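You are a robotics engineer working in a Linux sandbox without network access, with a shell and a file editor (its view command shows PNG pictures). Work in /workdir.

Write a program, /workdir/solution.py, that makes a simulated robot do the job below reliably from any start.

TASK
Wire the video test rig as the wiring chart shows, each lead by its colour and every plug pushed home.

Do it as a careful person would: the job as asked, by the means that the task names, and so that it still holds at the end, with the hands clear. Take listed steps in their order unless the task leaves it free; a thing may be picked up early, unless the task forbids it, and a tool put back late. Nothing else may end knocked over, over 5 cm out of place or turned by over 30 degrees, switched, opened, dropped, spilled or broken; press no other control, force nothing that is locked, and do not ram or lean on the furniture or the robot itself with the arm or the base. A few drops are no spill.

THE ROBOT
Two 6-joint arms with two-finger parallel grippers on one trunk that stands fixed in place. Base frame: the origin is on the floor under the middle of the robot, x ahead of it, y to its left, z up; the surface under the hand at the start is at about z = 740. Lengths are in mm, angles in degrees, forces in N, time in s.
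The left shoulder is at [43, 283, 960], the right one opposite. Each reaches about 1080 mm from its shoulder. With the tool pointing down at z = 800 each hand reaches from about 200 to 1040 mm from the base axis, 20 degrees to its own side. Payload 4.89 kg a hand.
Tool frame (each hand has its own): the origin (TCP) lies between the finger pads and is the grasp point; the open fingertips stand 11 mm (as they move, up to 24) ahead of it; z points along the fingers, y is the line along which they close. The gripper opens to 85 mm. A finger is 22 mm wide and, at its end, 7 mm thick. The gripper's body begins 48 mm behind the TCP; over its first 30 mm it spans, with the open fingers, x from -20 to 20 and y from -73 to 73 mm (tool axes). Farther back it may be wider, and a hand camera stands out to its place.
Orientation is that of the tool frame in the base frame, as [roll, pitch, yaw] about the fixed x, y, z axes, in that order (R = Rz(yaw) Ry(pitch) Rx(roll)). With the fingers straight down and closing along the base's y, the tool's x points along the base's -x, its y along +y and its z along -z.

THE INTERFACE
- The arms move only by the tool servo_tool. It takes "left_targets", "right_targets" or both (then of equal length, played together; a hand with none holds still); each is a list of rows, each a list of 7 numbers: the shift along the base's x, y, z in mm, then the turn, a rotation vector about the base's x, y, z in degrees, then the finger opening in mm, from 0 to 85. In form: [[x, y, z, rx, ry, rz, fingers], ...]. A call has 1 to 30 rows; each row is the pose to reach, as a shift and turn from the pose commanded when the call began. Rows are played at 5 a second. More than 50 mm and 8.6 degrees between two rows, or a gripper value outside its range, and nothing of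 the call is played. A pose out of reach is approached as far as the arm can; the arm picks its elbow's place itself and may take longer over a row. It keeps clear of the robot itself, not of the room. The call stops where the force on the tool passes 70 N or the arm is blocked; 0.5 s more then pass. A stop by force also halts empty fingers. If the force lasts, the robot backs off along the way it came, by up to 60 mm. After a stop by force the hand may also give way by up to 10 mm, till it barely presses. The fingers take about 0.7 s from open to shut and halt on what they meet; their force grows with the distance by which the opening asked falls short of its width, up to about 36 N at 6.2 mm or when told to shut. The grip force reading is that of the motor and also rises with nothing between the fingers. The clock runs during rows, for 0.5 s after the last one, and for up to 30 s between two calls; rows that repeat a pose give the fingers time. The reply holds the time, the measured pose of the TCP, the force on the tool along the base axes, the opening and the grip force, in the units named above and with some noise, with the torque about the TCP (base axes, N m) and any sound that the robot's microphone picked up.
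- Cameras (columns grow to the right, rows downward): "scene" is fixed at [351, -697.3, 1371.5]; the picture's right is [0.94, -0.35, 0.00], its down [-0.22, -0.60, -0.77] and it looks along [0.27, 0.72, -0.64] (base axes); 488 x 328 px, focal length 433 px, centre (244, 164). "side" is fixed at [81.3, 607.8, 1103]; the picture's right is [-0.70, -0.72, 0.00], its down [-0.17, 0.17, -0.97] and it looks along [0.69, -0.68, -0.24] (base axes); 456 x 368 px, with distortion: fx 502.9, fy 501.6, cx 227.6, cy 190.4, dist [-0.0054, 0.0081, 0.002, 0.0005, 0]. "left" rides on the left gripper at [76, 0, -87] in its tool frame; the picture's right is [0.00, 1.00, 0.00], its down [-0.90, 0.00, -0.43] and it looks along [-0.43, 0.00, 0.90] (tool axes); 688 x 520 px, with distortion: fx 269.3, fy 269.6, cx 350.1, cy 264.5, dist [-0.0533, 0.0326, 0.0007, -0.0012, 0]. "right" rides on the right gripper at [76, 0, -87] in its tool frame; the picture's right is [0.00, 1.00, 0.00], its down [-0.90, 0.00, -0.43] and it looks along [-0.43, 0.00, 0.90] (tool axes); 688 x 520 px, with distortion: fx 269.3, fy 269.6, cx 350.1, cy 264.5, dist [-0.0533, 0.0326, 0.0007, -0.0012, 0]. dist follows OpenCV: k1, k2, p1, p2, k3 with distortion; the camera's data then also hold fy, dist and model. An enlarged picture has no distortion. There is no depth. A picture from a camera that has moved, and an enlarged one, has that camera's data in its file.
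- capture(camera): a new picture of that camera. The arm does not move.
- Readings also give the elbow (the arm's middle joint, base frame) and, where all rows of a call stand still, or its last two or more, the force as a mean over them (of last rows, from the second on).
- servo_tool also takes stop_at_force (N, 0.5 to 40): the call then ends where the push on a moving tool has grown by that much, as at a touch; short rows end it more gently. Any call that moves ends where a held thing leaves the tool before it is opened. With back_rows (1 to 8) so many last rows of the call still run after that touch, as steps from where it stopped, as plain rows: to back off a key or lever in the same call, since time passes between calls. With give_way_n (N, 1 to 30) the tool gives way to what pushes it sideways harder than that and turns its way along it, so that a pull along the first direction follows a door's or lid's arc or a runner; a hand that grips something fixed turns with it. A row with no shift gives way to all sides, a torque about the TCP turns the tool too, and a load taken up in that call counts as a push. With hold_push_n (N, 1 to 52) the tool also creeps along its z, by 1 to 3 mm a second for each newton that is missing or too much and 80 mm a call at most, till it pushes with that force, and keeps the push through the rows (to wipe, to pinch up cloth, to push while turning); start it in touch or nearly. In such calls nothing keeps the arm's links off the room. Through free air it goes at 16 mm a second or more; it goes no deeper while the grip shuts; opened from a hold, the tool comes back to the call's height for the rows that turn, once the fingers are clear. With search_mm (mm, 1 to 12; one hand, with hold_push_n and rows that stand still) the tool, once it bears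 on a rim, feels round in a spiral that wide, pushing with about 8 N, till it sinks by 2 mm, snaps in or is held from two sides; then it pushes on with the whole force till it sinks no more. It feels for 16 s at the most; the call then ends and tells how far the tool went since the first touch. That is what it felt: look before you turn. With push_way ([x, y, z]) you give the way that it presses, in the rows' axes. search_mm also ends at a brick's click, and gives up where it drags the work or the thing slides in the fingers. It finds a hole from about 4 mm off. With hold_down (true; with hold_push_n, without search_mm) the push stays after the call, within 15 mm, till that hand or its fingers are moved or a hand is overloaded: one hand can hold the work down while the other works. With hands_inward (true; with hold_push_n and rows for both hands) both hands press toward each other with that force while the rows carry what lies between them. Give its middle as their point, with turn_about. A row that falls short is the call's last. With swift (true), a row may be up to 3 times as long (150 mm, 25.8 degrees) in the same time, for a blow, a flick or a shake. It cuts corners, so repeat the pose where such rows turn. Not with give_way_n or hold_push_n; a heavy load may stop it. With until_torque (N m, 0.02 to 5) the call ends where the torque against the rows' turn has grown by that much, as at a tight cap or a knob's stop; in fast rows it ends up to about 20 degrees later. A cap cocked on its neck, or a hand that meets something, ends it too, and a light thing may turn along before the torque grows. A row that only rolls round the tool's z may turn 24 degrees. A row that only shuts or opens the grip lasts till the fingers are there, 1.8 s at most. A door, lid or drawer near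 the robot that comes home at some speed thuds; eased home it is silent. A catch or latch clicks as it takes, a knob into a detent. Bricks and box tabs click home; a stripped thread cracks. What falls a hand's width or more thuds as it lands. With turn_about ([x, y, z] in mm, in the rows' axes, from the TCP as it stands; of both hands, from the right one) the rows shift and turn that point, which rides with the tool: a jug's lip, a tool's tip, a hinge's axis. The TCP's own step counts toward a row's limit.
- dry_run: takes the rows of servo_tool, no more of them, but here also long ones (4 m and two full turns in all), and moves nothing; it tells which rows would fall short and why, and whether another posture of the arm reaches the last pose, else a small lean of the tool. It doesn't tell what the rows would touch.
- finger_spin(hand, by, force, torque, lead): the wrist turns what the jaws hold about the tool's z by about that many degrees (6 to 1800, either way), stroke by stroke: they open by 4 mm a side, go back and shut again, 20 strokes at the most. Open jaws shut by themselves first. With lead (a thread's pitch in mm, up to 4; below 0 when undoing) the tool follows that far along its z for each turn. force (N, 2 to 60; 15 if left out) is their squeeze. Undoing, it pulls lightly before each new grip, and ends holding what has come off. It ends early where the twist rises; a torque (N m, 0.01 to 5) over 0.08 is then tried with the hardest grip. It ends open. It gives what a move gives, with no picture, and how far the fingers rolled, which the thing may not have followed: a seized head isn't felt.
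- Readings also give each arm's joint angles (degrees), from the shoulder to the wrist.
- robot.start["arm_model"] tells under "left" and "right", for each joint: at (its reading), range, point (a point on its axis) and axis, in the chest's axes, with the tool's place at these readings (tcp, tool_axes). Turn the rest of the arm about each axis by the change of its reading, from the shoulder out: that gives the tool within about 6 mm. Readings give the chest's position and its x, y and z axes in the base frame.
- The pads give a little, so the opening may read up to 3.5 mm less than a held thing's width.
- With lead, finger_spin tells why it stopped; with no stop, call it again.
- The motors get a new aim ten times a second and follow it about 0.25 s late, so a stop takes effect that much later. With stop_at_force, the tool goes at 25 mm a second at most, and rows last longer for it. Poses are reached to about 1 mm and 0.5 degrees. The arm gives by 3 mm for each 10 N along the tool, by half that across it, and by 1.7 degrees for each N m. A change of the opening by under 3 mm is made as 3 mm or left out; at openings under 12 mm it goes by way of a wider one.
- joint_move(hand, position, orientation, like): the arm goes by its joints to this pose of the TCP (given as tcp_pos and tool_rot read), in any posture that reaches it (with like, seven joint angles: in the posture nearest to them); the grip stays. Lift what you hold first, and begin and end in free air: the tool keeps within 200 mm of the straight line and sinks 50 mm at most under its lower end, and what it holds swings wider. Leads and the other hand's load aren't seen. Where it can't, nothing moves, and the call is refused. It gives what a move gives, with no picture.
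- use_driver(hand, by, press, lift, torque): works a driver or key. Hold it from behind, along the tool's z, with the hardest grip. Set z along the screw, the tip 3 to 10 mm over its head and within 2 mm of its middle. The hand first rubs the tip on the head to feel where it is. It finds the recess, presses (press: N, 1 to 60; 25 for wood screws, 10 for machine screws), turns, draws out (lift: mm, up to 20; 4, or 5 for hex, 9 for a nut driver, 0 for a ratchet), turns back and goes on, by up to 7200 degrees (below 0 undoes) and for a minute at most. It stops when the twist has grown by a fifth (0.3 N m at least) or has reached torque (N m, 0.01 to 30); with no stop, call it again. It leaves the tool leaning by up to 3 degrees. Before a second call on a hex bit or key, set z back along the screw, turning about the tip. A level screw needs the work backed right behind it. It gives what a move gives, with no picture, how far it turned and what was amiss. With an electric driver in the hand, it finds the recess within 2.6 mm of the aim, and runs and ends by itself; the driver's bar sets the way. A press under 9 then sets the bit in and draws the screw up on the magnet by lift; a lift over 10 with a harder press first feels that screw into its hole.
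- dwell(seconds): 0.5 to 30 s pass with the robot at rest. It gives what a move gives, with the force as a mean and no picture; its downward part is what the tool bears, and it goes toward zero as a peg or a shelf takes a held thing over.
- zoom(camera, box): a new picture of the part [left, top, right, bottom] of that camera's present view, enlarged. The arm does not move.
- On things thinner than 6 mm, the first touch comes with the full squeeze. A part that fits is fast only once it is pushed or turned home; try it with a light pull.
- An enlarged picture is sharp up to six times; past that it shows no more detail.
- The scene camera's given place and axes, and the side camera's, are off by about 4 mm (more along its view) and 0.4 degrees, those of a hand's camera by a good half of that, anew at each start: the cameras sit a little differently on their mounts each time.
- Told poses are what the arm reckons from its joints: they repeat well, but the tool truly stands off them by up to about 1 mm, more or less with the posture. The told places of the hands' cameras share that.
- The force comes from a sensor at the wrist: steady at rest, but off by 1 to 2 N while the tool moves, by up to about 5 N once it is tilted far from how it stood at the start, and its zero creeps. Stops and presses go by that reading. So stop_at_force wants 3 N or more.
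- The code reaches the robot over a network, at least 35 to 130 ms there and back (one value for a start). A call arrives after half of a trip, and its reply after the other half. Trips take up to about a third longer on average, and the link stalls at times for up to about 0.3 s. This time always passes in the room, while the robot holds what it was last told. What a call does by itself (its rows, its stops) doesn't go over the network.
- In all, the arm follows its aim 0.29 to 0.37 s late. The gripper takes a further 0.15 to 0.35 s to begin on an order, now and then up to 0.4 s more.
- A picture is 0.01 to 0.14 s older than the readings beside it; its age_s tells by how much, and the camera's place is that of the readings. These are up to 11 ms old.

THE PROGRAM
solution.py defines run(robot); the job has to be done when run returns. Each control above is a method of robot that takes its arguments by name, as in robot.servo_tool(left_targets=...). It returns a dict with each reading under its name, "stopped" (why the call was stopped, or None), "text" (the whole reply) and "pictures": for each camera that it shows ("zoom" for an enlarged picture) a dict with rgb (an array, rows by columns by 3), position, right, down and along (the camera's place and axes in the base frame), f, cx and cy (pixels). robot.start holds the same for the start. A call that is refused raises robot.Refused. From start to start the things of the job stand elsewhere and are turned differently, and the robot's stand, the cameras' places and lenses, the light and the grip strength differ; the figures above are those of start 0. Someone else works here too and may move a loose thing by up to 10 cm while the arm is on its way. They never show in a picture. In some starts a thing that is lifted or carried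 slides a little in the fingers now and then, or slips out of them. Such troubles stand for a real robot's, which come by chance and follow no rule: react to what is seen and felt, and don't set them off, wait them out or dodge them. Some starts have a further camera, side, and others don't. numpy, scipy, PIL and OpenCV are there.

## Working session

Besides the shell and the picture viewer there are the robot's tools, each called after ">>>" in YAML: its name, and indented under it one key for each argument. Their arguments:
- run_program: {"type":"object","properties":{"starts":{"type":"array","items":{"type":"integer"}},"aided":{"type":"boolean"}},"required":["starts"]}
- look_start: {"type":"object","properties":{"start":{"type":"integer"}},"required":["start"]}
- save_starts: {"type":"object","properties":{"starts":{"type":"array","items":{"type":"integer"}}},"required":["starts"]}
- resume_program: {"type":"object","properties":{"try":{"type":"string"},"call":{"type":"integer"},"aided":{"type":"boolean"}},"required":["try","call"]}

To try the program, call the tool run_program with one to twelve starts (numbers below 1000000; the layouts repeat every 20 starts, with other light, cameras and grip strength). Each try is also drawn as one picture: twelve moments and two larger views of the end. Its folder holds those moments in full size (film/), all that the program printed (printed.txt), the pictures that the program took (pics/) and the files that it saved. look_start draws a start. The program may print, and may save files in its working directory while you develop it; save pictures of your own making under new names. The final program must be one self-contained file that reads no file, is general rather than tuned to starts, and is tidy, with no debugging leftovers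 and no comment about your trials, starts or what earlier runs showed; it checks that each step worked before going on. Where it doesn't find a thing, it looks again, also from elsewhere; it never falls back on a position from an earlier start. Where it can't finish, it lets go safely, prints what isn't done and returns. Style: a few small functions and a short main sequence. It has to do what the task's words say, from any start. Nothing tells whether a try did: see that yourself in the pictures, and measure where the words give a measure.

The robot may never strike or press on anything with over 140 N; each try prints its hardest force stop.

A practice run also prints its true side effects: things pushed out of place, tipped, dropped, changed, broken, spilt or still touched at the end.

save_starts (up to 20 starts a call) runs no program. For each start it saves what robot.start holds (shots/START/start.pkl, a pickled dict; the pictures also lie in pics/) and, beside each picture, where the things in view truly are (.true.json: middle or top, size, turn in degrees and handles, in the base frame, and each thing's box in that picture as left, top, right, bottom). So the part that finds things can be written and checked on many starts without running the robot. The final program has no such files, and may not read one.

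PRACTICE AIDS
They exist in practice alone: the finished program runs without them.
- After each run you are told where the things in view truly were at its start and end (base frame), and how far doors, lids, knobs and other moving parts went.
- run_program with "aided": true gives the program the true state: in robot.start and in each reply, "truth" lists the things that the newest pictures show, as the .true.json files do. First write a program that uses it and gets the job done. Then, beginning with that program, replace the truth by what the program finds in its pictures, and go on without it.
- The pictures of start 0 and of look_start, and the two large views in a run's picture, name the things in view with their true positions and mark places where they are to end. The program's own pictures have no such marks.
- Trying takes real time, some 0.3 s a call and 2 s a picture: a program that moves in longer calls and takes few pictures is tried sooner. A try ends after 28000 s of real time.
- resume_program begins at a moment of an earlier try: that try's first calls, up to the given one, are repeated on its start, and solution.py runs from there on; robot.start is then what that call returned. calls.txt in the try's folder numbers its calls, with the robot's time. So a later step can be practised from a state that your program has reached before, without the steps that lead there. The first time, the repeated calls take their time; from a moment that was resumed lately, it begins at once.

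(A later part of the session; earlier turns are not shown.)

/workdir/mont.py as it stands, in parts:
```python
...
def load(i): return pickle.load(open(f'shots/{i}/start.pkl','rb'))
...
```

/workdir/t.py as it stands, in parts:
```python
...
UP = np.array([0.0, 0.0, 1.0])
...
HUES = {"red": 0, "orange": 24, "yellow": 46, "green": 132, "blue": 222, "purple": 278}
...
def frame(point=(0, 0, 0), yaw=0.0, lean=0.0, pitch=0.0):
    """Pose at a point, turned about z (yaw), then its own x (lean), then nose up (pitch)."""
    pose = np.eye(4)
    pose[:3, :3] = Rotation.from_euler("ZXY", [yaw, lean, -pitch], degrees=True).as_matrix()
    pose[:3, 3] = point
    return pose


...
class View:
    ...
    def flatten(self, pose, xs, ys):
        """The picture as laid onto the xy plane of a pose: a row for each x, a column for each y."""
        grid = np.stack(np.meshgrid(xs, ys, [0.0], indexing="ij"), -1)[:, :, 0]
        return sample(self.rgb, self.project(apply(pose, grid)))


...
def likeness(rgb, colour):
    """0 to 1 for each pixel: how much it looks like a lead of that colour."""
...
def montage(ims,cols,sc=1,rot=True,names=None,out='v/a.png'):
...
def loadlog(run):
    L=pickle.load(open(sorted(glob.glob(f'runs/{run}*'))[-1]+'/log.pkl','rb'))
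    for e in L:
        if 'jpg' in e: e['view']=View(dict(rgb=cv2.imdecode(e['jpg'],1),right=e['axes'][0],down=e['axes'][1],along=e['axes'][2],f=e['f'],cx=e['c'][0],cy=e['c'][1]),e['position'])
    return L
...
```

```bash
cd /workdir && cat p2.py p3.py hook.py dbg.py
```

```text
# ---------------------------------------------------------------- the robot

class Arms:
    """Both hands: moves to absolute poses, and pictures from their calibrated cameras."""

    def __init__(self, robot):
        self.robot, self.reply = robot, robot.start
        self.gap = dict.fromkeys(HANDS, OPEN)
        self.lens, self.mount, self.base = {}, {}, {}
        for hand in HANDS:
            picture, into_tool = robot.start["pictures"][hand], np.linalg.inv(self.pose(hand))
            self.mount[hand] = apply(into_tool, picture["position"])
            axes = np.array([picture["right"], picture["down"], picture["along"]]) @ into_tool[:3, :3].T
            self.lens[hand] = axes, picture["f"], np.array([picture["cx"], picture["cy"]]), picture["rgb"].shape
            self.base[hand] = np.array(robot.start["arm_model"][hand]["point"][0])

    def pose(self, hand):
        pose = frame(self.reply[hand + "_tcp_pos"])
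        pose[:3, :3] = Rotation.from_euler("xyz", self.reply[hand + "_tool_rot"], degrees=True).as_matrix()
        return pose

    def coordinates(self, hand, pose):
        """Position and angles of a tool pose, its yaw within the turn that the wrist allows."""
        yaw, lean, pitch = Rotation.from_matrix((pose @ FINGERS_DOWN)[:3, :3]).as_euler("ZXY", degrees=True)
        out = pose[:3, 3] - self.base[hand]
        middle = np.degrees(np.arctan2(out[1], out[0])) + np.copysign(12, self.base[hand][1])
        return np.array([*pose[:3, 3], middle + (yaw - middle + 180) % 360 - 180, lean, -pitch])

    def paths(self, goals, step):
        """For each hand, equally many poses from where it is to its goal."""
        ends = {h: (self.coordinates(h, self.pose(h)), self.coordinates(h, g)) for h, g in goals.items()}
        count = int(max(max(np.linalg.norm((b - a)[:3]) / step, np.abs(b - a)[3:].sum() / 8)
                        for a, b in ends.values())) + 1
        return {h: [frame(c[:3], *c[3:]) @ FINGERS_DOWN for c in np.linspace(a, b, count + 1)]
                for h, (a, b) in ends.items()}

    def rows(self, hand, path):
        """The later poses of a path as rows from its first."""
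        turns = [Rotation.from_matrix(p[:3, :3] @ path[0][:3, :3].T).as_rotvec(degrees=True) for p in path]
        return [np.r_[p[:3, 3] - path[0][:3, 3], turn, self.gap[hand]].tolist() for p, turn in zip(path, turns)][1:]

    def move(self, goals, step=40):
        """Moves the hands together, step mm a row at most. Tells whether they got there."""
        paths = self.paths(goals, step)
        for first in range(0, len(next(iter(paths.values()))) - 1, 20):
            rows = {h + "_targets": self.rows(h, path[first:first + 21]) for h, path in paths.items()}
            self.reply = self.robot.servo_tool(**{name: r + r[-1:] for name, r in rows.items()})
            if self.reply["stopped"]:
                return False
        return all(np.linalg.norm((self.pose(h) - goal)[:3, 3]) < 5 for h, goal in goals.items())

    def shift(self, hand, by, step=10, **options):
        """A straight move from the commanded pose. Tells whether it was stopped."""
        count = int(np.linalg.norm(by) / step) + 1
        rows = [np.r_[np.multiply(by, k / count), 0, 0, 0, self.gap[hand]].tolist() for k in range(1, count + 1)]
        self.reply = self.robot.servo_tool(**{hand + "_targets": rows + rows[-1:]}, **options)
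        return bool(self.reply["stopped"])

    def grip(self, hands, gap):
        self.gap.update(dict.fromkeys(hands, gap))
        self.reply = self.robot.servo_tool(**{h + "_targets": [[0, 0, 0, 0, 0, 0, gap]] * 3 for h in hands})

    def look(self, hand, point, width):
        """An enlarged picture round a point, width pixels of the full picture wide."""
        tool = self.pose(hand)
        axes, focal, centre, shape = self.lens[hand]
        local = axes @ (apply(np.linalg.inv(tool), point) - self.mount[hand])
        half = np.array([width, width * shape[0] / shape[1]]) / 2
        middle = np.clip(centre + focal * local[:2] / local[2], half, np.array(shape[1::-1]) - half)
        box = np.r_[middle - half, middle + half].round().astype(int).tolist()
        picture = self.robot.zoom(camera=hand, box=box)["pictures"]["zoom"]
        return View(picture, apply(tool, self.mount[hand]))

    def calibrate(self, hand):
        """Corrects the camera's place on the hand from where it sees the finger pads."""
        tool = self.pose(hand)
        view = self.look(hand, apply(tool, (11, 0, 4)), 130)
        for _ in range(2):
            offset, contrast = pad_offset(view, tool, self.reply[hand + "_finger_gap"])
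            if contrast < 0.2:
                return False
            self.mount[hand] = self.mount[hand] - offset
            view.position = apply(tool, self.mount[hand])
        return True


# ---------------------------------------------------------------- finding things

def peaks(scores, least, apart):
    """Row and column of the scores above least, best first, each with room round it."""
    scores = scores.copy()
    while scores.max() > least:
        row, column = np.unravel_index(scores.argmax(), scores.shape)
        yield row, column
        scores[max(row - apart[0], 0):row + apart[0] + 1, max(column - apart[1], 0):column + apart[1] + 1] = -1


def plug_pattern(yaw, cell):
    """Weights that are positive on a plug seen from above and negative round it."""
    offsets = np.arange(-20, 21) * cell
    x, y, _ = apply(frame((-BODY / 2, 0, 0), -yaw), np.stack(np.meshgrid(offsets, offsets, [0], indexing="ij"), -1)[:, :, 0]).transpose(2, 0, 1)
    y = np.abs(y)
    inside = (x > -BODY + 1) & (x < -1) & (y < 5.5) | (x > -BODY - 10) & (x < -1) & (y < 2.5)
    outside = ((x > -BODY) & (x < 10) & (y > 9.5) & (y < 14) | (x > 3) & (x < 10) & (y < 14)
               | (x > -BODY - 12) & (x < -BODY - 3) & (y > 6.5) & (y < 12))
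    return (inside / inside.sum() - outside / outside.sum()).astype(np.float32)


def find_plugs(view, mat, colour, xs, ys, least=0.62):
    """Poses of the plugs of a colour that lie within xs and ys of the mat's frame, best first."""
    cell, yaws = 1.5, np.arange(0, 360, 10)
    xs, ys, plane = np.arange(*xs, cell), np.arange(*ys, cell), mat @ frame(UP * RADIUS)
    image = likeness(view.flatten(plane, xs, ys), colour)
    scores = np.array([cv2.filter2D(image, -1, plug_pattern(yaw, cell), borderType=cv2.BORDER_REPLICATE) for yaw in yaws])
    return [plane @ frame((xs[i], ys[j], 0), yaws[scores[:, i, j].argmax()]) @ frame((BODY / 2, 0, 0))
            for i, j in peaks(scores.max(0), least, (14, 14))]


def fit_plug(view, colour, pose, spread):
    """The pose of a plug refined by its outline, and how clearly that shows."""
    return fit(view, likeness(view.rgb, colour), pose, outline(view, pose, [PLUG_BODY, PLUG_TAIL]), spread)


RING = ((2.1, -1), (5.6, 1))        # radii of a socket's edges, and whether it is bright inside them


def find_sockets(view, rig, depths, ys):
    """Middles of the empty sockets that face the robot, within depths and ys of the rig's frame."""
    cell = 0.5
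    zs = np.arange(-14, 15) * cell
    radius = np.hypot(*np.meshgrid(zs, zs))
    pattern = cv2.GaussianBlur(((radius > RING[0][0]) & (radius < RING[1][0])).astype(np.float32), (0, 0), 1)
    within = (radius < 6.6).astype(np.float32)
    depths, ys = np.arange(*depths, 0.75), np.arange(*ys, cell)
    strips = [brightness(view.flatten(rig @ frame((d, 0, SOCKET_HEIGHT), pitch=90), zs, ys)) for d in depths]
    scores = np.nan_to_num([cv2.matchTemplate(s, pattern, cv2.TM_CCOEFF_NORMED, mask=within)[0] for s in strips],
                           posinf=0, neginf=0)
    return [(apply(rig, (depths[i], ys[j + 14], SOCKET_HEIGHT)), scores[i, j]) for i, j in peaks(scores, 0.5, (200, 30))]


# ---- debugging hooks (development only)
import pickle, time, sys
np.set_printoptions(precision=1,suppress=True,linewidth=200)
LOG=[]
_look=Arms.look
def _l(self,hand,point,width):
    v=_look(self,hand,point,width)
    LOG.append(dict(who=sys._getframe(1).f_code.co_name,hand=hand,tool=self.pose(hand),gap=self.reply[hand+'_finger_gap'],point=np.array(point),t=self.reply['time'],
        jpg=cv2.imencode('.png',v.rgb)[1],position=v.position.copy(),axes=v.axes,f=v.focal,c=v.centre))
    return v
Arms.look=_l
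def dump(): pickle.dump(LOG,open('log.pkl','wb'))
import pickle, glob, time
from PIL import Image
np.set_printoptions(precision=2,suppress=True,linewidth=200)
def T(pr):
    t=np.eye(4); t[:3,3]=pr[0]; t[:3,:3]=pr[1]; return t
def draw(view,pose,pts,col=(255,0,255),im=None):
    im=view.rgb.copy() if im is None else im
    for u,v in view.project(apply(pose,pts)): cv2.circle(im,(int(u*16),int(v*16)),20,col,-1,cv2.LINE_AA,4)
    return im
def montage(ims,cols,sc=1,rot=True,names=None,out='v/a.png'):
    o=[]
    for k,i in enumerate(ims):
        if i.dtype!=np.uint8: i=(np.clip(i,0,1)*255).astype(np.uint8)
        if i.ndim==2: i=np.dstack([i]*3)
        i=cv2.resize(np.ascontiguousarray(i[::-1,::-1] if rot else i),None,fx=sc,fy=sc,interpolation=cv2.INTER_AREA)
        if names: cv2.putText(i,str(names[k]),(3,14),0,0.5,(255,0,255),1)
        o.append(i)
    w=max(i.shape[1] for i in o); h=max(i.shape[0] for i in o)
    M=np.zeros((h*((len(o)+cols-1)//cols),w*cols,3),np.uint8)
    for k,i in enumerate(o): M[(k//cols)*h:(k//cols)*h+i.shape[0],(k%cols)*w:(k%cols)*w+i.shape[1]]=i
    Image.fromarray(M).save(out)
def loadlog(run):
    L=pickle.load(open(sorted(glob.glob(f'runs/{run}*'))[-1]+'/log.pkl','rb'))
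    for e in L:
        if 'jpg' in e: e['view']=View(dict(rgb=cv2.imdecode(e['jpg'],1),right=e['axes'][0],down=e['axes'][1],along=e['axes'][2],f=e['f'],cx=e['c'][0],cy=e['c'][1]),e['position'])
    return L
```

```bash
cd /workdir && cat solution.py | sed -n '/^def run/,$p' ; ls runs; ls runs/008_start7 runs/004_start16; cat lib1.py | head -120
```

```text
def run(robot):
    a=Arms(robot)
    tr=[t for t in robot.start['truth']['things']] if isinstance(robot.start['truth'],dict) else robot.start['truth']
    a.move({h:frame((640,s*200,1200),0,0,5)@FINGERS_DOWN for h,s in zip(HANDS,(1,-1))})
    for h in HANDS: print(h,a.calibrate(h),a.mount[h])
    for h,s in zip(HANDS,(1,-1)): a.look(h,(680,s*170,750),420)
    P=np.array([t['centre'] for t in tr if 'plug' in t['name']]); c=P.mean(0)
    L=[t for t in tr if 'lead' in t['name']][0]; cs=np.array(L['corners']); d=max((cs[i]-cs[0] for i in range(4)),key=np.linalg.norm)
    yaw=(np.degrees(np.arctan2(d[1],d[0]))-90+90)%180-90
    rig=frame((c[0],c[1],750),yaw)@frame((105,0,0)); print('rig',rig[:3,3],yaw); LOG.append(dict(who='rig',rig=rig,truth=tr))
    print(a.move({h:rig@frame((-140,s*170,190),0,0,25)@FINGERS_DOWN for h,s in zip(HANDS,(1,-1))}))
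    for h,s in zip(HANDS,(1,-1)): a.look(h,apply(rig,(-30,s*170,42)),380)
    print(a.move({h:rig@frame((-130,s*190,250),0,0,-5)@FINGERS_DOWN for h,s in zip(HANDS,(1,-1))}))
    for h,s in zip(HANDS,(1,-1)): a.look(h,apply(rig,(-140,s*190,0)),400)
    print(a.move({'left':rig@frame((-150,30,330),0,0,62)@FINGERS_DOWN,'right':frame((500,-400,1050))@FINGERS_DOWN}))
    a.look('left',apply(rig,(200,30,280)),400)
    r=robot.zoom(camera='left',box=[100,100,300,250]); print(list(r))
    a.move({'left':frame((450,500,1050))@FINGERS_DOWN})
    for h,y in (('right',194),('right',162),('left',-176)):
      for lean in (0,15):
        g=rig@frame((-25,y,63),0,lean*(1 if h=='right' else -1),20)@FINGERS_DOWN
        r=robot.dry_run(**{h+'_targets':a.rows(h,[a.pose(h),g])}); print(h,y,lean,g[:3,3],{k:v for k,v in r.items() if k not in('pictures','truth')})
    dump()
002_start14
003_start16
004_start16
005_start16
006_start16
007_start17
008_start10
008_start2
008_start7
runs/004_start16:
calls.txt
film
film.png
out.pkl
pics
printed.txt
solution.py

runs/008_start7:
calls.txt
film
film.png
log.pkl
pics
printed.txt
solution.py
import numpy as np, time, pickle
from scipy.spatial.transform import Rotation as Rot
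np.set_printoptions(precision=2,suppress=True,linewidth=200)
DOWN=np.diag([-1.,1.,-1.])
def ori(yaw=0,pitch=0,roll=0):
    return Rot.from_euler('ZXY',[yaw,roll,-pitch],degrees=True).as_matrix()@DOWN
HANDS=('left','right')
class H:
    def __init__(s,robot):
        s.r=robot; s.last=robot.start; s.gap={h:min(85,robot.start[h+'_finger_gap']) for h in HANDS}
        for h in HANDS:
            if s.last[h+'_grasp_force']>10: s.gap[h]=0
        s.out={}
    def pose(s,h):
        return np.array(s.last[h+'_tcp_pos']),Rot.from_euler('xyz',s.last[h+'_tool_rot'],degrees=True).as_matrix()
    def log(s,tag,hs,t):
        r=s.last
        print(tag,'t',r['time'],'real %.1f'%(time.time()-t),'stop:',r['stopped'],{k:v for k,v in r.items() if 'sound' in k})
        for h in hs: print('   ',h,r[h+'_tcp_pos'],r[h+'_tool_rot'],'F',r[h+'_ft_force'],'M',r[h+'_moment'],'gap',r[h+'_finger_gap'],r[h+'_grasp_force'])
        extra=[l for l in r['text'].split('\n') if not l.startswith(('left','right','chest','time'))]
        if extra: print('    TEXT',extra)
    def go(s,tag='',step=40,hold=1,rstep=8,**kw):
        tg={h:kw.pop(h) for h in HANDS if h in kw}
        dl={}
        n=1
        for h,(p,R,*g) in tg.items():
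            p0,R0=s.pose(h)
            if g: s.gap[h]=g[0]
            d=np.zeros(3) if p is None else np.array(p,float)-p0
            w=np.zeros(3) if R is None else Rot.from_matrix(R@R0.T).as_rotvec(degrees=True)
            dl[h]=(d,w); n=int(max(n,np.ceil(np.linalg.norm(d)/step),np.ceil(np.linalg.norm(w)/rstep)))
        n=min(n,30-hold)
        for h,(d,w) in dl.items():
            kw[h+'_targets']=[[float(x) for x in (*(d*min(k,n)/n),*(w*min(k,n)/n),s.gap[h])] for k in range(1,n+1+hold)]
        t=time.time(); s.last=s.r.servo_tool(**kw); s.log(tag,tg,t)
        return s.last
    def by(s,tag,h,d,**kw):
        return s.go(tag,**{h:(s.pose(h)[0]+d,None)},**kw)
    def shot(s,name,cam,box=None):
        if box is None: p=s.r.capture(camera=cam)['pictures'][cam]
        else: p=s.r.zoom(camera=cam,box=box)['pictures']['zoom']
        s.out[name]=p; return p
    def save(s): pickle.dump(s.out,open('out.pkl','wb'))
```

View /workdir/start0/pics/000_scene.png

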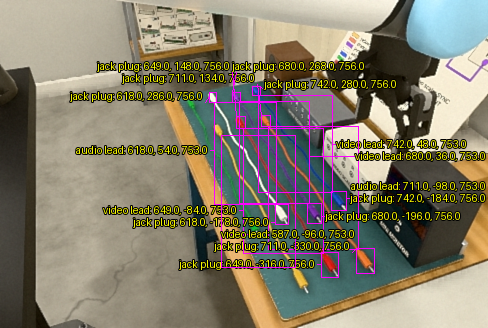

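```bash
cd /workdir && cat p1.py p3.py dbg.py > t.py && cat >> t.py <<'E'
L=loadlog('008_start2')
V=[e for e in L if 'view' in e]
montage([V[i]['view'].rgb for i in (4,5,6,7,8,2)],2,sc=1)
for e in V: print(e['who'],e['hand'],e['view'].rgb.shape,e['f'])
E
python t.py
```

```text
calibrate left (516, 688, 3) 1393.2
calibrate right (516, 688, 3) 1407.4
run left (516, 688, 3) 428.7
run right (516, 688, 3) 427.3
run left (516, 688, 3) 473.2
run right (516, 688, 3) 471.6
run left (516, 688, 3) 450.6
run right (516, 688, 3) 449.2
run left (516, 688, 3) 449.9
```

View /workdir/v/a.png

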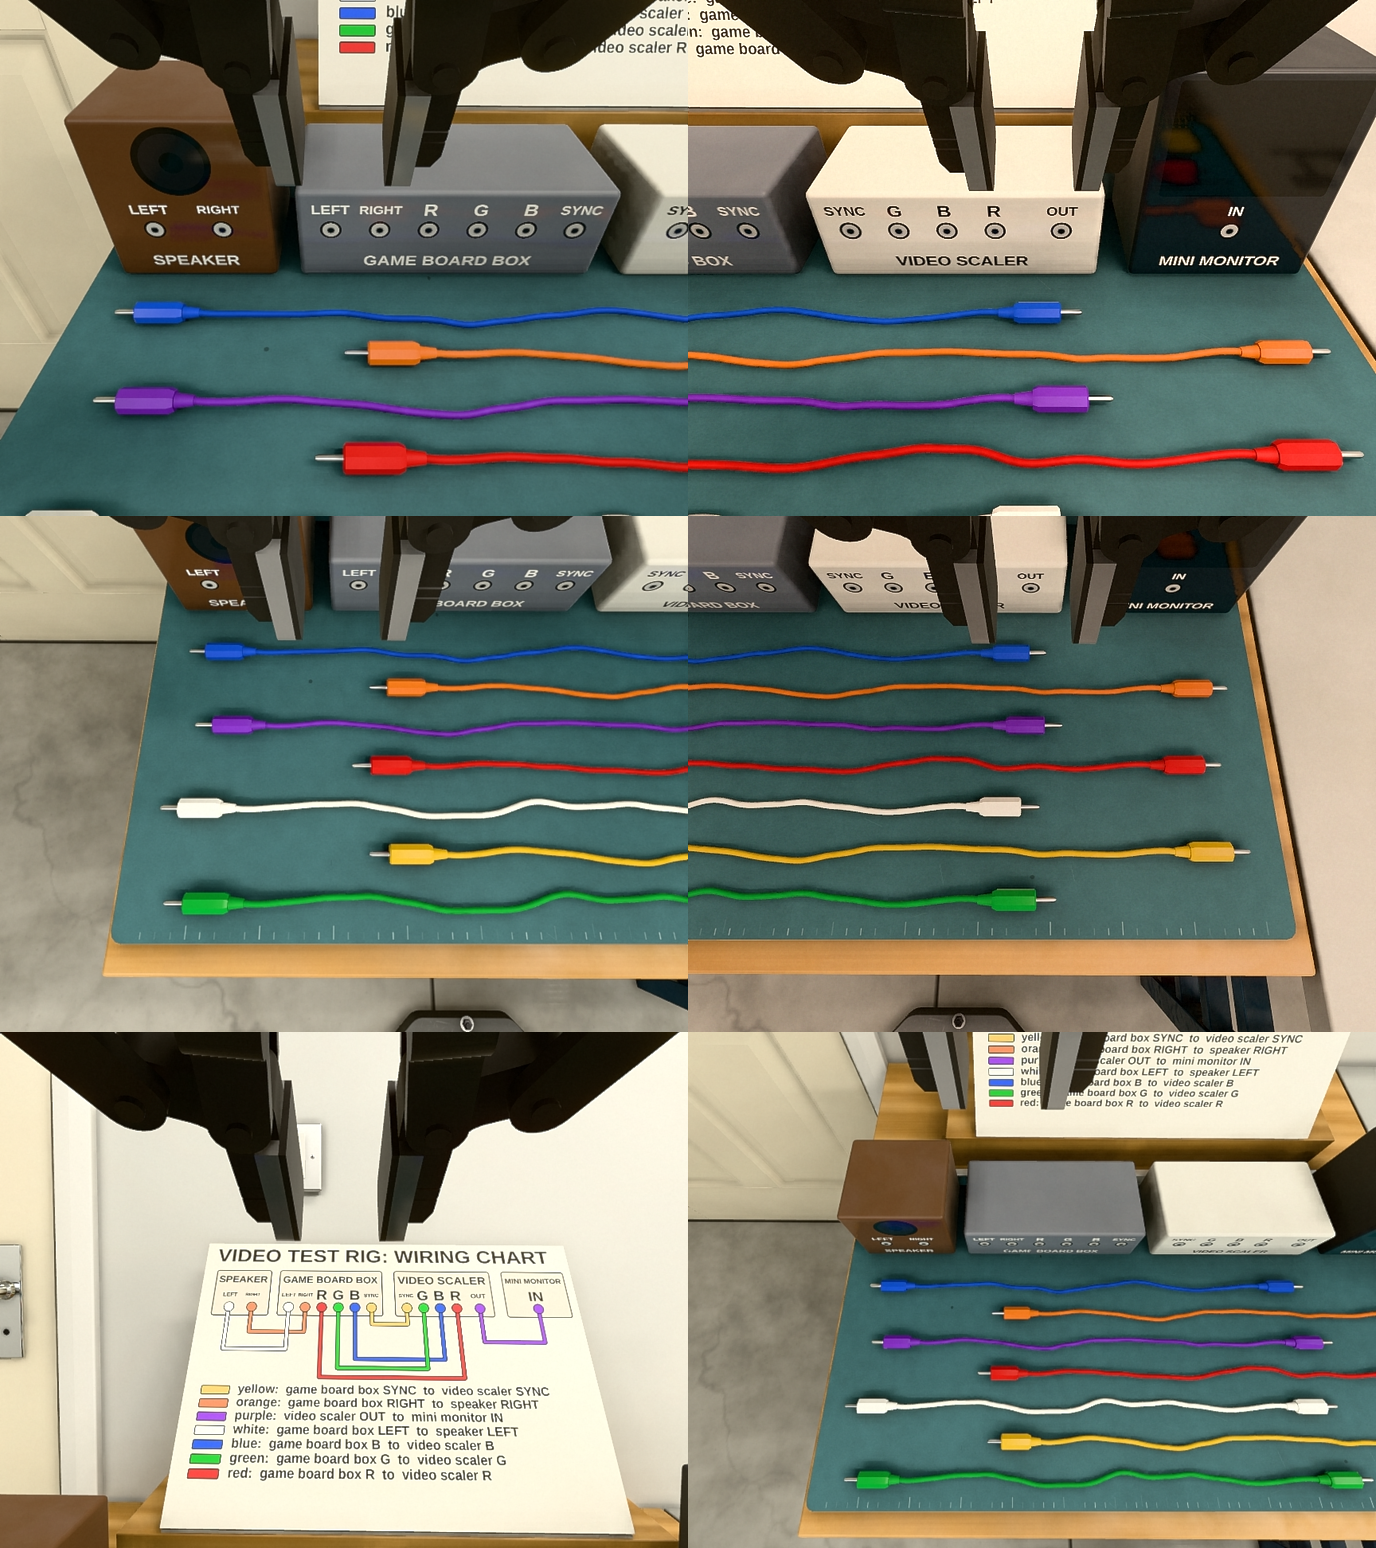

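```bash
cd /workdir && grep -v '^ *TEXT' runs/005_start16/printed.txt | cut -c1-170 | head -90
```

```text
aim t 26.6 real 0.8 stop: None {}
    left [690.7, 61.9, 809.3] [179.9, 20.2, 179.8] F [-0.4, 1.3, 1.2] M [-0.16, 0.03, -0.05] gap 13.2 32.2
aim t 27.7 real 1.0 stop: None {}
    left [690.8, 61.9, 809.3] [179.7, 19.7, 179.8] F [0.2, 1.6, 1.2] M [-0.22, 0.11, -0.06] gap 13.2 31.8
PUSH 0 0 t 29.4 real 1.6 stop: stopped in row 5 (left hand): the force on the tool changed by as much as was asked; the commanded pose now lies on the row's line, as far 
    left [692.9, 62.1, 809.3] [-179.9, 19.4, -179.8] F [-0.1, 1.4, 1.3] M [-0.18, 0.07, -0.05] gap 13.2 32.1
back t 30.6 real 0.9 stop: None {}
    left [690.9, 61.9, 809.1] [-179.7, 19.8, -179.7] F [0.1, 1.4, 1.1] M [-0.17, 0.1, -0.04] gap 13.2 31.7
aim t 31.7 real 0.8 stop: None {}
    left [690.6, 61.0, 810.1] [179.8, 20.0, -179.9] F [0.2, 1.2, 1.1] M [-0.13, 0.1, -0.04] gap 13.2 31.7
aim t 32.9 real 0.8 stop: None {}
    left [690.5, 61.0, 808.9] [179.8, 20.0, 179.6] F [0.0, 1.3, 1.3] M [-0.15, 0.08, -0.04] gap 13.2 31.4
PUSH -1 0 t 34.6 real 1.4 stop: stopped in row 6 (left hand): the force on the tool changed by as much as was asked; the commanded pose now lies on the row's line, as far
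    left [693.1, 60.9, 809.2] [179.8, 20.0, 179.6] F [-0.7, 1.4, 1.5] M [-0.19, 0.08, -0.06] gap 13.2 31.5
back t 35.8 real 0.9 stop: None {}
    left [690.9, 61.0, 809.2] [179.8, 20.0, 179.6] F [0.1, 1.3, 0.9] M [-0.17, 0.07, -0.05] gap 13.2 32.1
aim t 37.0 real 1.1 stop: None {}
    left [690.4, 59.8, 809.2] [-179.7, 19.8, -179.7] F [0.1, 1.6, 0.8] M [-0.2, 0.06, -0.07] gap 13.2 31.3
aim t 38.1 real 1.0 stop: None {}
    left [690.4, 59.8, 809.2] [179.8, 20.1, -179.9] F [-0.1, 1.3, 1.2] M [-0.14, 0.06, -0.03] gap 13.2 31.7
PUSH -2 0 t 39.9 real 1.8 stop: stopped in row 6 (left hand): the force on the tool changed by as much as was asked; the commanded pose now lies on the row's line, as far
    left [693.2, 60.0, 809.3] [179.8, 20.1, -179.9] F [-0.2, 1.6, 1.5] M [-0.21, 0.12, -0.06] gap 13.2 31.7
back t 41.1 real 1.1 stop: None {}
    left [691.1, 60.2, 809.3] [179.8, 20.0, -179.9] F [-0.4, 1.4, 0.5] M [-0.16, -0.01, -0.04] gap 13.2 32.2
aim t 42.3 real 1.0 stop: None {}
    left [690.4, 58.3, 809.3] [-179.7, 19.8, 179.8] F [0.1, 2.2, 0.5] M [-0.26, 0.06, -0.09] gap 13.2 32.1
aim t 43.4 real 1.0 stop: None {}
    left [690.6, 59.1, 809.3] [-180.0, 20.5, -179.8] F [0.6, 1.3, 0.8] M [-0.15, 0.14, -0.04] gap 13.2 31.1
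PUSH -3 0 t 45.1 real 1.9 stop: stopped in row 6 (left hand): the force on the tool changed by as much as was asked; the commanded pose now lies on the row's line, as far
    left [693.3, 59.1, 809.2] [-180.0, 20.5, -179.7] F [0.0, 1.1, 1.3] M [-0.12, 0.09, -0.04] gap 13.2 32.5
back t 46.4 real 1.3 stop: None {}
    left [691.3, 58.9, 809.3] [179.8, 20.0, -179.8] F [0.2, 1.1, 1.1] M [-0.14, 0.09, -0.03] gap 13.2 31.6
aim t 47.6 real 1.0 stop: None {}
    left [690.9, 58.2, 809.2] [179.8, 20.0, 179.7] F [0.4, 1.3, 1.2] M [-0.15, 0.14, -0.05] gap 13.2 31.9
aim t 48.7 real 1.0 stop: None {}
    left [690.0, 58.5, 808.9] [-179.5, 20.3, 179.9] F [0.6, 1.2, 1.5] M [-0.15, 0.18, -0.05] gap 13.2 31.5
PUSH -4 0 t 50.6 real 2.2 stop: stopped in row 7 (left hand): the force on the tool changed by as much as was asked; the commanded pose now lies on the row's line, as far
    left [693.5, 57.9, 809.4] [-179.7, 19.8, -179.6] F [-0.7, 1.7, 0.4] M [-0.2, -0.02, -0.06] gap 13.2 32.3
back t 51.9 real 1.0 stop: None {}
    left [691.3, 57.6, 809.1] [-179.7, 19.8, -179.7] F [-0.3, 0.9, 0.8] M [-0.09, 0.01, -0.03] gap 13.2 31.6
aim t 53.0 real 1.1 stop: None {}
    left [689.9, 57.1, 810.2] [179.8, 20.0, -179.8] F [0.1, 1.5, 0.5] M [-0.19, 0.07, -0.06] gap 13.2 31.8
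aim t 54.1 real 1.4 stop: None {}
    left [690.9, 56.9, 809.2] [179.8, 20.0, 179.7] F [-0.3, 1.4, 0.9] M [-0.17, 0.02, -0.05] gap 13.2 31.6
PUSH -5 0 t 55.9 real 2.2 stop: stopped in row 6 (left hand): the force on the tool changed by as much as was asked; the commanded pose now lies on the row's line, as far
    left [693.2, 56.9, 809.1] [180.0, 20.2, 179.7] F [-0.8, 1.8, 0.6] M [-0.23, 0.11, -0.07] gap 13.2 31.7
back t 57.1 real 1.4 stop: None {}
    left [691.0, 56.9, 809.1] [-180.0, 20.3, 179.7] F [-0.2, 1.4, 0.9] M [-0.16, 0.04, -0.05] gap 13.2 31.7
aim t 58.3 real 1.5 stop: None {}
    left [690.7, 55.8, 809.2] [-179.8, 19.8, -179.8] F [0.8, 1.3, 1.2] M [-0.16, 0.18, -0.04] gap 13.2 31.9
aim t 59.4 real 1.4 stop: None {}
    left [690.7, 55.7, 809.1] [-179.8, 19.8, -179.8] F [0.7, 1.5, 1.2] M [-0.19, 0.18, -0.04] gap 13.2 32.4
PUSH -6 0 t 61.1 real 2.3 stop: stopped in row 6 (left hand): the force on the tool changed by as much as was asked; the commanded pose now lies on the row's line, as far
    left [693.3, 55.9, 809.2] [179.7, 20.0, 180.0] F [-0.3, 1.3, 0.6] M [-0.18, 0.06, -0.05] gap 13.2 31.8
back t 62.3 real 1.5 stop: None {}
    left [691.0, 55.8, 809.1] [179.7, 20.0, 180.0] F [0.4, 1.1, 1.0] M [-0.13, 0.12, -0.04] gap 13.2 31.2
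aim t 63.4 real 1.5 stop: None {}
    left [690.6, 59.0, 806.6] [-179.8, 20.2, 179.9] F [0.5, 1.3, 1.2] M [-0.17, 0.13, -0.04] gap 13.2 32.1
aim t 64.6 real 0.9 stop: None {}
    left [690.6, 59.0, 806.8] [-179.8, 20.2, 179.9] F [0.4, 1.6, 0.8] M [-0.21, 0.11, -0.06] gap 13.2 32.3
PUSH -3 -3 t 66.4 real 1.9 stop: stopped in row 6 (left hand): the force on the tool changed by as much as was asked; the commanded pose now lies on the row's line, as fa
    left [693.3, 58.6, 806.6] [180.0, 19.7, 179.8] F [-0.5, 0.6, 1.0] M [-0.09, 0.09, -0.02] gap 13.2 31.6
back t 67.6 real 0.9 stop: None {}
    left [691.3, 58.8, 806.7] [180.0, 19.7, 179.8] F [0.0, 1.1, 0.6] M [-0.13, 0.04, -0.04] gap 13.2 32.2
aim t 68.8 real 1.0 stop: None {}
    left [690.5, 59.0, 806.3] [179.8, 20.2, -179.9] F [0.3, 1.4, 1.1] M [-0.18, 0.11, -0.05] gap 13.2 31.7
aim t 69.9 real 1.6 stop: None {}
    left [690.4, 59.1, 807.4] [179.8, 20.2, -179.9] F [0.4, 1.5, 1.1] M [-0.19, 0.13, -0.05] gap 13.2 31.2
PUSH -3 -2 t 71.7 real 2.6 stop: stopped in row 6 (left hand): the force on the tool changed by as much as was asked; the commanded pose now lies on the row's line, as fa
    left [693.4, 59.0, 807.3] [-179.7, 20.0, -179.8] F [-0.2, 1.3, 0.6] M [-0.17, 0.11, -0.03] gap 13.2 31.6
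back t 72.9 real 1.4 stop: None {}
    left [691.2, 58.6, 807.2] [-179.7, 20.0, -179.8] F [0.5, 1.5, 1.0] M [-0.19, 0.13, -0.05] gap 13.2 31.7
aim t 74.0 real 1.4 stop: None {}
    left [690.6, 59.0, 808.9] [-179.7, 20.0, -179.8] F [-0.3, 1.2, 1.3] M [-0.14, 0.04, -0.04] gap 13.2 31.6
aim t 75.2 real 1.5 stop: None {}
    left [690.5, 59.0, 807.7] [179.6, 19.7, 179.5] F [0.4, 2.1, 0.8] M [-0.27, 0.1, -0.08] gap 13.2 32.2
PUSH -3 -1 t 77.0 real 2.4 stop: stopped in row 6 (left hand): the force on the tool changed by as much as was asked; the commanded pose now lies on the row's line, as fa
    left [693.4, 58.6, 808.4] [179.8, 19.9, 179.9] F [-0.8, 0.6, 0.8] M [-0.09, 0.03, -0.02] gap 13.2 31.6
back t 78.2 real 1.3 stop: None {}
    left [691.1, 58.6, 808.4] [179.8, 19.9, 179.9] F [-0.3, 1.4, 0.9] M [-0.18, 0.03, -0.05] gap 13.2 32.1
aim t 79.4 real 1.4 stop: None {}
    left [690.1, 59.1, 810.5] [179.8, 19.9, 179.9] F [-0.3, 1.2, 0.8] M [-0.16, 0.03, -0.03] gap 13.2 31.8
aim t 80.5 real 1.3 stop: None {}
    left [691.3, 58.7, 810.5] [-180.0, 20.4, -180.0] F [-0.6, 1.4, 0.7] M [-0.18, -0.02, -0.06] gap 13.2 31.0
PUSH -3 1 t 82.3 real 2.1 stop: stopped in row 6 (left hand): the force on the tool changed by as much as was asked; the commanded pose now lies on the row's line, as far
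    left [693.9, 59.3, 810.0] [-180.0, 20.4, -180.0] F [-0.5, 1.5, 1.2] M [-0.16, 0.0, -0.03] gap 13.2 31.6
back t 83.5 real 1.3 stop: None {}
    left [690.8, 59.4, 809.7] [-180.0, 20.4, -180.0] F [0.7, 1.5, 1.2] M [-0.19, 0.16, -0.06] gap 13.2 31.9
aim t 84.6 real 1.4 stop: None {}
    left [690.8, 59.0, 811.6] [-179.7, 19.7, -179.9] F [-0.4, 1.4, 0.4] M [-0.18, -0.02, -0.06] gap 13.2 32.1
```

```bash
cd /workdir && sed -n '/^def run/,$p' runs/005_start16/solution.py; python - <<'E'
import json,glob
zs=set()
for f in glob.glob('shots/*/pics/*.true.json'):
    t=json.load(open(f)); t=t['things'] if isinstance(t,dict) else t
    for x in t:
        if 'plug' in x['name']: zs.add(round(x['centre'][2],1))
print(zs)
E
```

```text
def run(robot):
    h=H(robot)
    R0=ori(0,TAU)
    p0=h.pose('left')[0]
    for k,(dy,dz) in enumerate([(0,0),(-1,0),(-2,0),(-3,0),(-4,0),(-5,0),(-6,0),(-3,-3),(-3,-2),(-3,-1),(-3,1),(-3,2),(-3,3)]):
        p=p0+[0,dy,dz]
        h.go('aim',left=(p,R0)); h.go('aim',left=(p,R0))
        h.go(f'PUSH {dy} {dz}',left=(p+[12,0,0],R0),step=1,stop_at_force=4)
        h.shot(f'p{dy}_{dz}','left',ZB)
        h.by('back','left',[p[0]-h.pose('left')[0][0],0,0])
    h.save()
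{756.0}
```

```bash
cd /workdir && sed -n '/^def run/,$p' runs/006_start16/solution.py; cut -c1-200 runs/006_start16/printed.txt | sed 's/the force on the tool changed.*//' | head -70
```

```text
def run(robot):
    h=H(robot)
    R0=ori(0,TAU)
    p=np.array([690.7,58.8,811.8])
    h.go('aim',left=(p,R0)); h.go('aim',left=(p,R0))
    for k in range(12):
        h.go(f'PUSH {k}',left=(p+[2*k+2,0,0],R0),step=1,hold=2)
        if k in(4,6,7,8,9,10): h.shot(f'p{k}','left',ZB)
        if h.last['left_ft_force'][0]<-30: break
    for k in range(12):
        h.by(f'PULL {k}','left',[-2,0,0],step=1,hold=2)
    h.shot('out','left',ZB)
    p=p+[0,1.5,-1.5]
    h.go('aim',left=(p,R0)); h.go('aim',left=(p,R0))
    h.go('SEARCH',left=(None,None),hold_push_n=20,search_mm=5,push_way=[1,0,0])
    h.shot('srch','left',ZB)
    h.go('open',left=(None,None,20),hold=3)
    h.shot('open','left',ZB)
    h.by('up','left',[-15,0,40]); h.shot('upL','left'); h.shot('upLz','left',[290,210,410,300]); h.shot('side','side')
    h.save()
aim t 26.6 real 1.4 stop: None {}
    left [691.3, 58.8, 812.0] [179.9, 20.2, 179.8] F [-0.2, 1.4, 1.1] M [-0.18, 0.06, -0.05] gap 13.2 31.7
aim t 27.7 real 1.3 stop: None {}
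    left [690.3, 59.2, 811.7] [179.7, 19.7, 179.8] F [0.4, 1.6, 1.1] M [-0.21, 0.13, -0.06] gap 13.2 31.8
PUSH 0 t 29.5 real 1.8 stop: None {}
    left [692.8, 58.3, 811.7] [-179.7, 20.0, -179.7] F [0.0, 1.6, 1.1] M [-0.22, 0.07, -0.05] gap 13.2 32.1
PUSH 1 t 31.0 real 1.5 stop: None {}
    left [694.1, 58.6, 811.7] [-179.7, 20.0, -179.7] F [0.2, 1.4, 1.0] M [-0.17, 0.1, -0.04] gap 13.2 31.8
PUSH 2 t 32.7 real 2.5 stop: None {}
    left [696.2, 59.2, 811.5] [179.8, 19.8, 179.7] F [-2.7, 0.8, -0.5] M [-0.21, 0.2, -0.08] gap 13.2 31.7
PUSH 3 t 34.5 real 2.0 stop: None {}
    left [697.7, 59.0, 811.6] [179.7, 19.6, 179.8] F [-6.3, 2.7, -0.3] M [-0.2, 0.19, -0.02] gap 13.2 32.1
PUSH 4 t 36.4 real 2.6 stop: None {}
    left [700.7, 58.8, 811.5] [-179.9, 20.1, -179.8] F [-6.3, 3.6, -0.5] M [-0.11, 0.22, 0.05] gap 13.2 31.5
PUSH 5 t 38.2 real 2.2 stop: None {}
    left [702.0, 58.7, 811.5] [-179.9, 19.8, -179.9] F [-8.7, 2.3, -1.2] M [-0.11, 0.33, 0.02] gap 13.2 31.9
PUSH 6 t 40.0 real 2.0 stop: None {}
    left [703.1, 58.7, 811.6] [-179.9, 19.6, -179.9] F [-13.7, 3.3, -0.8] M [-0.13, 0.37, 0.03] gap 13.2 31.7
PUSH 7 t 42.0 real 2.6 stop: None {}
    left [707.2, 58.8, 811.3] [179.8, 20.1, 179.9] F [-10.2, 1.6, -0.8] M [-0.15, 0.45, -0.05] gap 13.2 31.8
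    TEXT ['heard: snap']
PUSH 8 t 43.6 real 1.8 stop: None {}
    left [707.4, 58.9, 811.4] [-180.0, 19.9, -180.0] F [-15.2, 3.8, -1.8] M [-0.16, 0.48, -0.03] gap 13.2 31.3
PUSH 9 t 45.6 real 2.2 stop: None {}
    left [707.6, 58.8, 811.7] [179.8, 19.5, 179.9] F [-25.3, 6.0, -0.4] M [-0.12, 0.57, 0.01] gap 13.2 32.3
PUSH 10 t 48.1 real 2.9 stop: None {}
    left [708.4, 58.6, 811.9] [179.8, 19.3, 179.8] F [-36.7, 7.1, 1.7] M [-0.08, 0.8, 0.04] gap 13.2 31.9
PULL 0 t 49.7 real 1.8 stop: None {}
    left [708.4, 58.6, 811.8] [179.8, 19.5, 179.9] F [-31.5, 6.4, 0.5] M [-0.07, 0.74, 0.02] gap 13.2 32.1
PULL 1 t 51.2 real 2.1 stop: None {}
    left [708.4, 58.7, 811.7] [-180.0, 19.7, 179.8] F [-25.9, 4.2, -0.4] M [-0.15, 0.73, -0.05] gap 13.2 31.6
PULL 2 t 52.8 real 2.0 stop: None {}
    left [708.3, 58.8, 811.5] [-180.0, 20.0, 179.8] F [-19.2, 3.2, -1.5] M [-0.17, 0.59, -0.07] gap 13.2 31.5
PULL 3 t 54.3 real 2.2 stop: None {}
    left [708.3, 58.7, 811.4] [-180.0, 20.2, 179.9] F [-15.2, 3.6, -1.9] M [-0.19, 0.51, -0.07] gap 13.2 32.0
PULL 4 t 55.8 real 2.0 stop: None {}
    left [708.1, 59.0, 811.3] [-179.9, 20.5, 179.9] F [-8.4, 2.4, -3.0] M [-0.12, 0.47, -0.05] gap 13.2 31.9
PULL 5 t 57.4 real 2.0 stop: None {}
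    left [708.0, 59.0, 811.2] [-179.9, 20.8, 180.0] F [-2.6, 2.2, -4.5] M [-0.18, 0.39, -0.08] gap 13.2 31.6
PULL 6 t 58.9 real 2.0 stop: None {}
    left [707.4, 58.9, 811.1] [-179.9, 21.0, -179.9] F [1.6, 3.3, -7.3] M [-0.15, 0.31, -0.04] gap 13.2 31.2
PULL 7 t 60.4 real 2.1 stop: None {}
    left [705.8, 59.8, 811.2] [-179.9, 21.0, -179.9] F [1.4, 3.7, -7.4] M [-0.18, 0.31, -0.04] gap 13.2 31.7
PULL 8 t 62.0 real 2.1 stop: None {}
    left [704.2, 59.8, 811.4] [180.0, 21.0, -179.8] F [2.8, 5.1, -8.2] M [-0.15, 0.39, 0.0] gap 13.2 32.4
PULL 9 t 63.5 real 2.0 stop: None {}
    left [701.9, 60.0, 811.4] [180.0, 21.0, -179.9] F [3.3, 5.4, -8.4] M [-0.15, 0.37, -0.02] gap 13.2 31.6
PULL 10 t 65.0 real 1.8 stop: None {}
    left [699.8, 59.8, 811.4] [180.0, 21.0, -179.9] F [3.5, 6.1, -8.4] M [-0.15, 0.36, -0.03] gap 13.2 31.5
PULL 11 t 66.5 real 1.7 stop: None {}
    left [698.2, 60.1, 811.6] [-180.0, 21.1, -179.9] F [3.5, 4.4, -7.5] M [-0.05, 0.4, -0.04] gap 13.2 31.4
aim t 67.8 real 1.7 stop: None {}
    left [692.0, 60.0, 812.0] [-179.9, 20.4, -179.9] F [6.0, 5.1, -5.8] M [-0.04, 0.22, -0.09] gap 13.2 32.0
aim t 68.9 real 1.5 stop: None {}
    left [691.3, 59.8, 811.7] [-179.8, 20.7, -180.0] F [7.3, 3.9, -3.5] M [-0.11, 0.11, -0.15] gap 13.2 31.7
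SEARCH t 75.1 real 11.8 stop: stopped in row 2 (left hand): it sank and bears again, or is held from two sides; the commanded pose is now the measured one {}
    left [709.2, 53.0, 813.4] [-175.8, 15.5, -177.6] F [-3.0, 2.6, -1.4] M [-0.16, 0.07, 0.01] gap 13.2 32.2
    TEXT ['the left tool went since the first touch: [14.6, -5.2, 1.5]', 'stopped in row 2 (left hand): it sank and bears again, or is held from two sides; the commanded pose is now the measured one']
open t 77.3 real 1.6 stop: None {}
    left [709.2, 53.0, 813.4] [-175.8, 15.5, -177.7] F [-0.1, 0.3, 1.6] M [-0.01, 0.06, 0.0] gap 20.0 0.0
up t 78.7 real 0.6 stop: None {}
    left [694.1, 53.5, 852.8] [-175.8, 15.6, -177.7] F [0.1, 0.3, 0.1] M [-0.02, 0.03, -0.01] gap 20.0 0.1
```

```bash
cd /workdir && cat p1.py p3.py dbg.py > t.py && cat >> t.py <<'E'
ims=[]
for r in ('008_start2','008_start7','008_start10'):
    L=loadlog(r); V=[e for e in L if 'view' in e]; rig=[e for e in L if e['who']=='rig'][0]['rig']
    for i in (6,):
        v=V[i]['view']
        f=v.flatten(rig@frame(UP*6.5),np.arange(-260,0,1.0),np.arange(-50,380,1.0))
        hsv=cv2.cvtColor(f.astype(np.float32)/255,cv2.COLOR_RGB2HSV)
        ims+= [f,likeness(f,'blue'),likeness(f,'green'),likeness(f,'white')]
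        print(r,np.percentile(hsv[40:200,100:300].reshape(-1,3),[20,50,80],axis=0))
montage(ims,4,sc=0.9)
E
python t.py
```

```text
008_start2 [[175.     0.36   0.37]
 [178.38   0.39   0.42]
 [180.     0.43   0.46]]
008_start7 [[177.27   0.32   0.44]
 [180.     0.35   0.49]
 [182.67   0.38   0.54]]
008_start10 [[171.43   0.36   0.34]
 [175.38   0.39   0.38]
 [178.18   0.45   0.42]]
```

View /workdir/v/a.png

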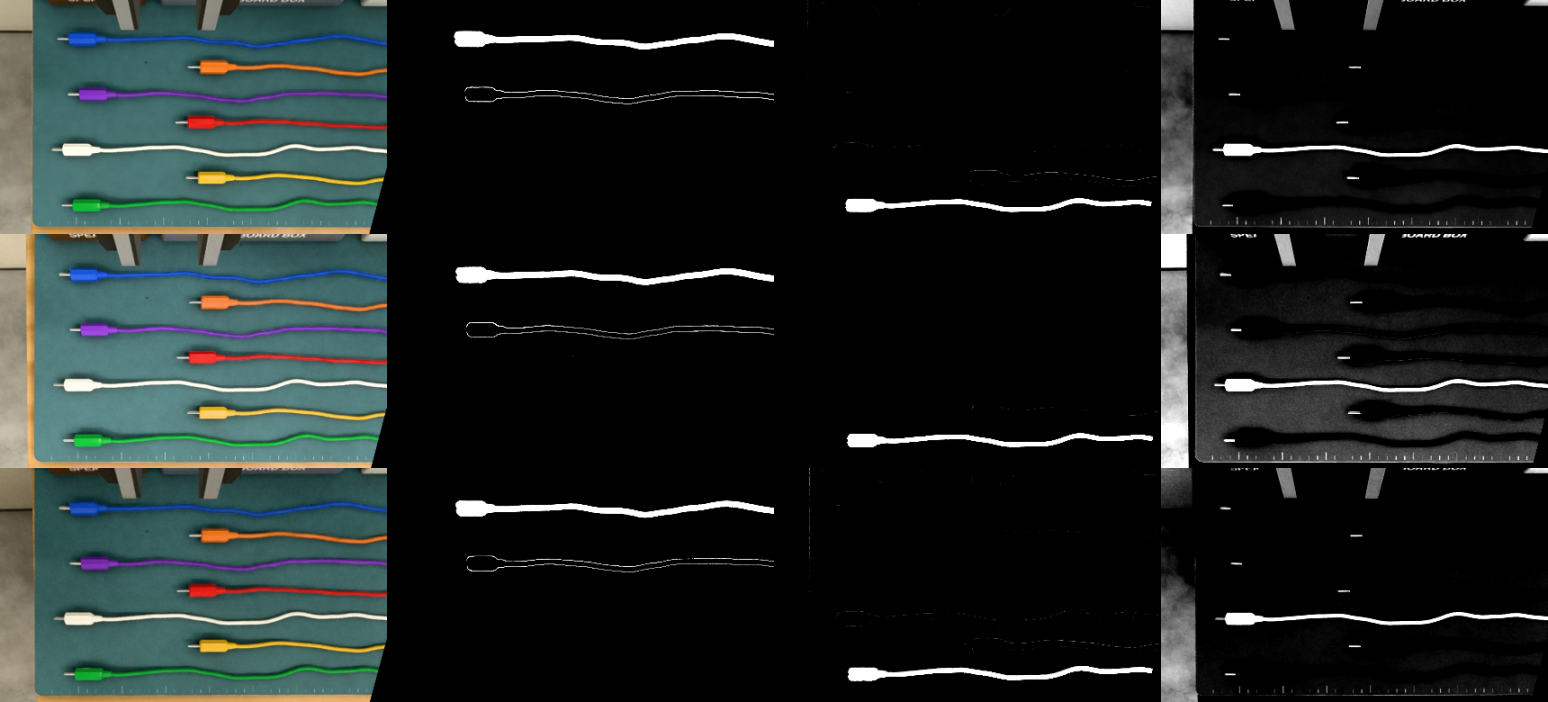

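```bash
cd /workdir && cat p1.py p3.py dbg.py > t.py && cat >> t.py <<'E'
import json
res={}
for s in range(20):
    st=pickle.load(open(f'shots/{s}/start.pkl','rb'))
    for cam in ('left','right'):
        rgb=st['pictures'][cam]['rgb']
        h,sa,v=cv2.split(cv2.cvtColor(rgb.astype(np.float32)/255,cv2.COLOR_RGB2HSV))
        row=[]
        mat=cv2.erode(((abs(h-180)<25)&(sa>0.15)&(v>0.15)).astype(np.uint8),np.ones((5,5)))>0
        near=cv2.morphologyEx(mat.astype(np.uint8),cv2.MORPH_CLOSE,np.ones((15,15)))>0
        res.setdefault('mat',[]).append([np.median(h[mat]),np.median(sa[mat]),np.median(v[mat])])
        for c,H in list(HUES.items())+[('white',0)]:
            off=(h-H+180)%360-180
            m=(abs(off)<(12 if H<60 else 30))&(sa>0.5)&(v>0.3)&near if c!='white' else (sa<0.3)&(v>0.6)&near
            m=cv2.erode(m.astype(np.uint8),np.ones((3,3)))>0
            if m.sum()>6: res.setdefault(c,[]).append([H+np.median(off[m]),np.median(sa[m]),np.median(v[m])])
for c,r in res.items():
    r=np.array(r); print(c,len(r),'min',r.min(0),'med',np.median(r,0),'max',r.max(0))
E
python t.py
```

```text
mat 40 min [161.67   0.3    0.29] med [181.48   0.37   0.41] max [191.32   0.5    0.56]
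red 40 min [-2.47  0.69  0.46] med [1.12 0.77 0.65] max [3.88 0.88 0.89]
orange 40 min [21.2   0.61  0.55] med [24.45  0.66  0.78] max [27.27  0.81  0.96]
yellow 40 min [42.    0.58  0.65] med [45.29  0.68  0.86] max [48.69  0.79  0.98]
green 40 min [132.94   0.7    0.42] med [136.28   0.78   0.55] max [143.64   0.86   0.75]
blue 40 min [212.28   0.73   0.41] med [216.23   0.8    0.52] max [219.68   0.88   0.73]
purple 40 min [260.61   0.58   0.41] med [271.37   0.64   0.61] max [280.     0.71   0.81]
white 40 min [-166.67    0.      0.76] med [52.67  0.06  0.96] max [133.33   0.14   1.  ]
```

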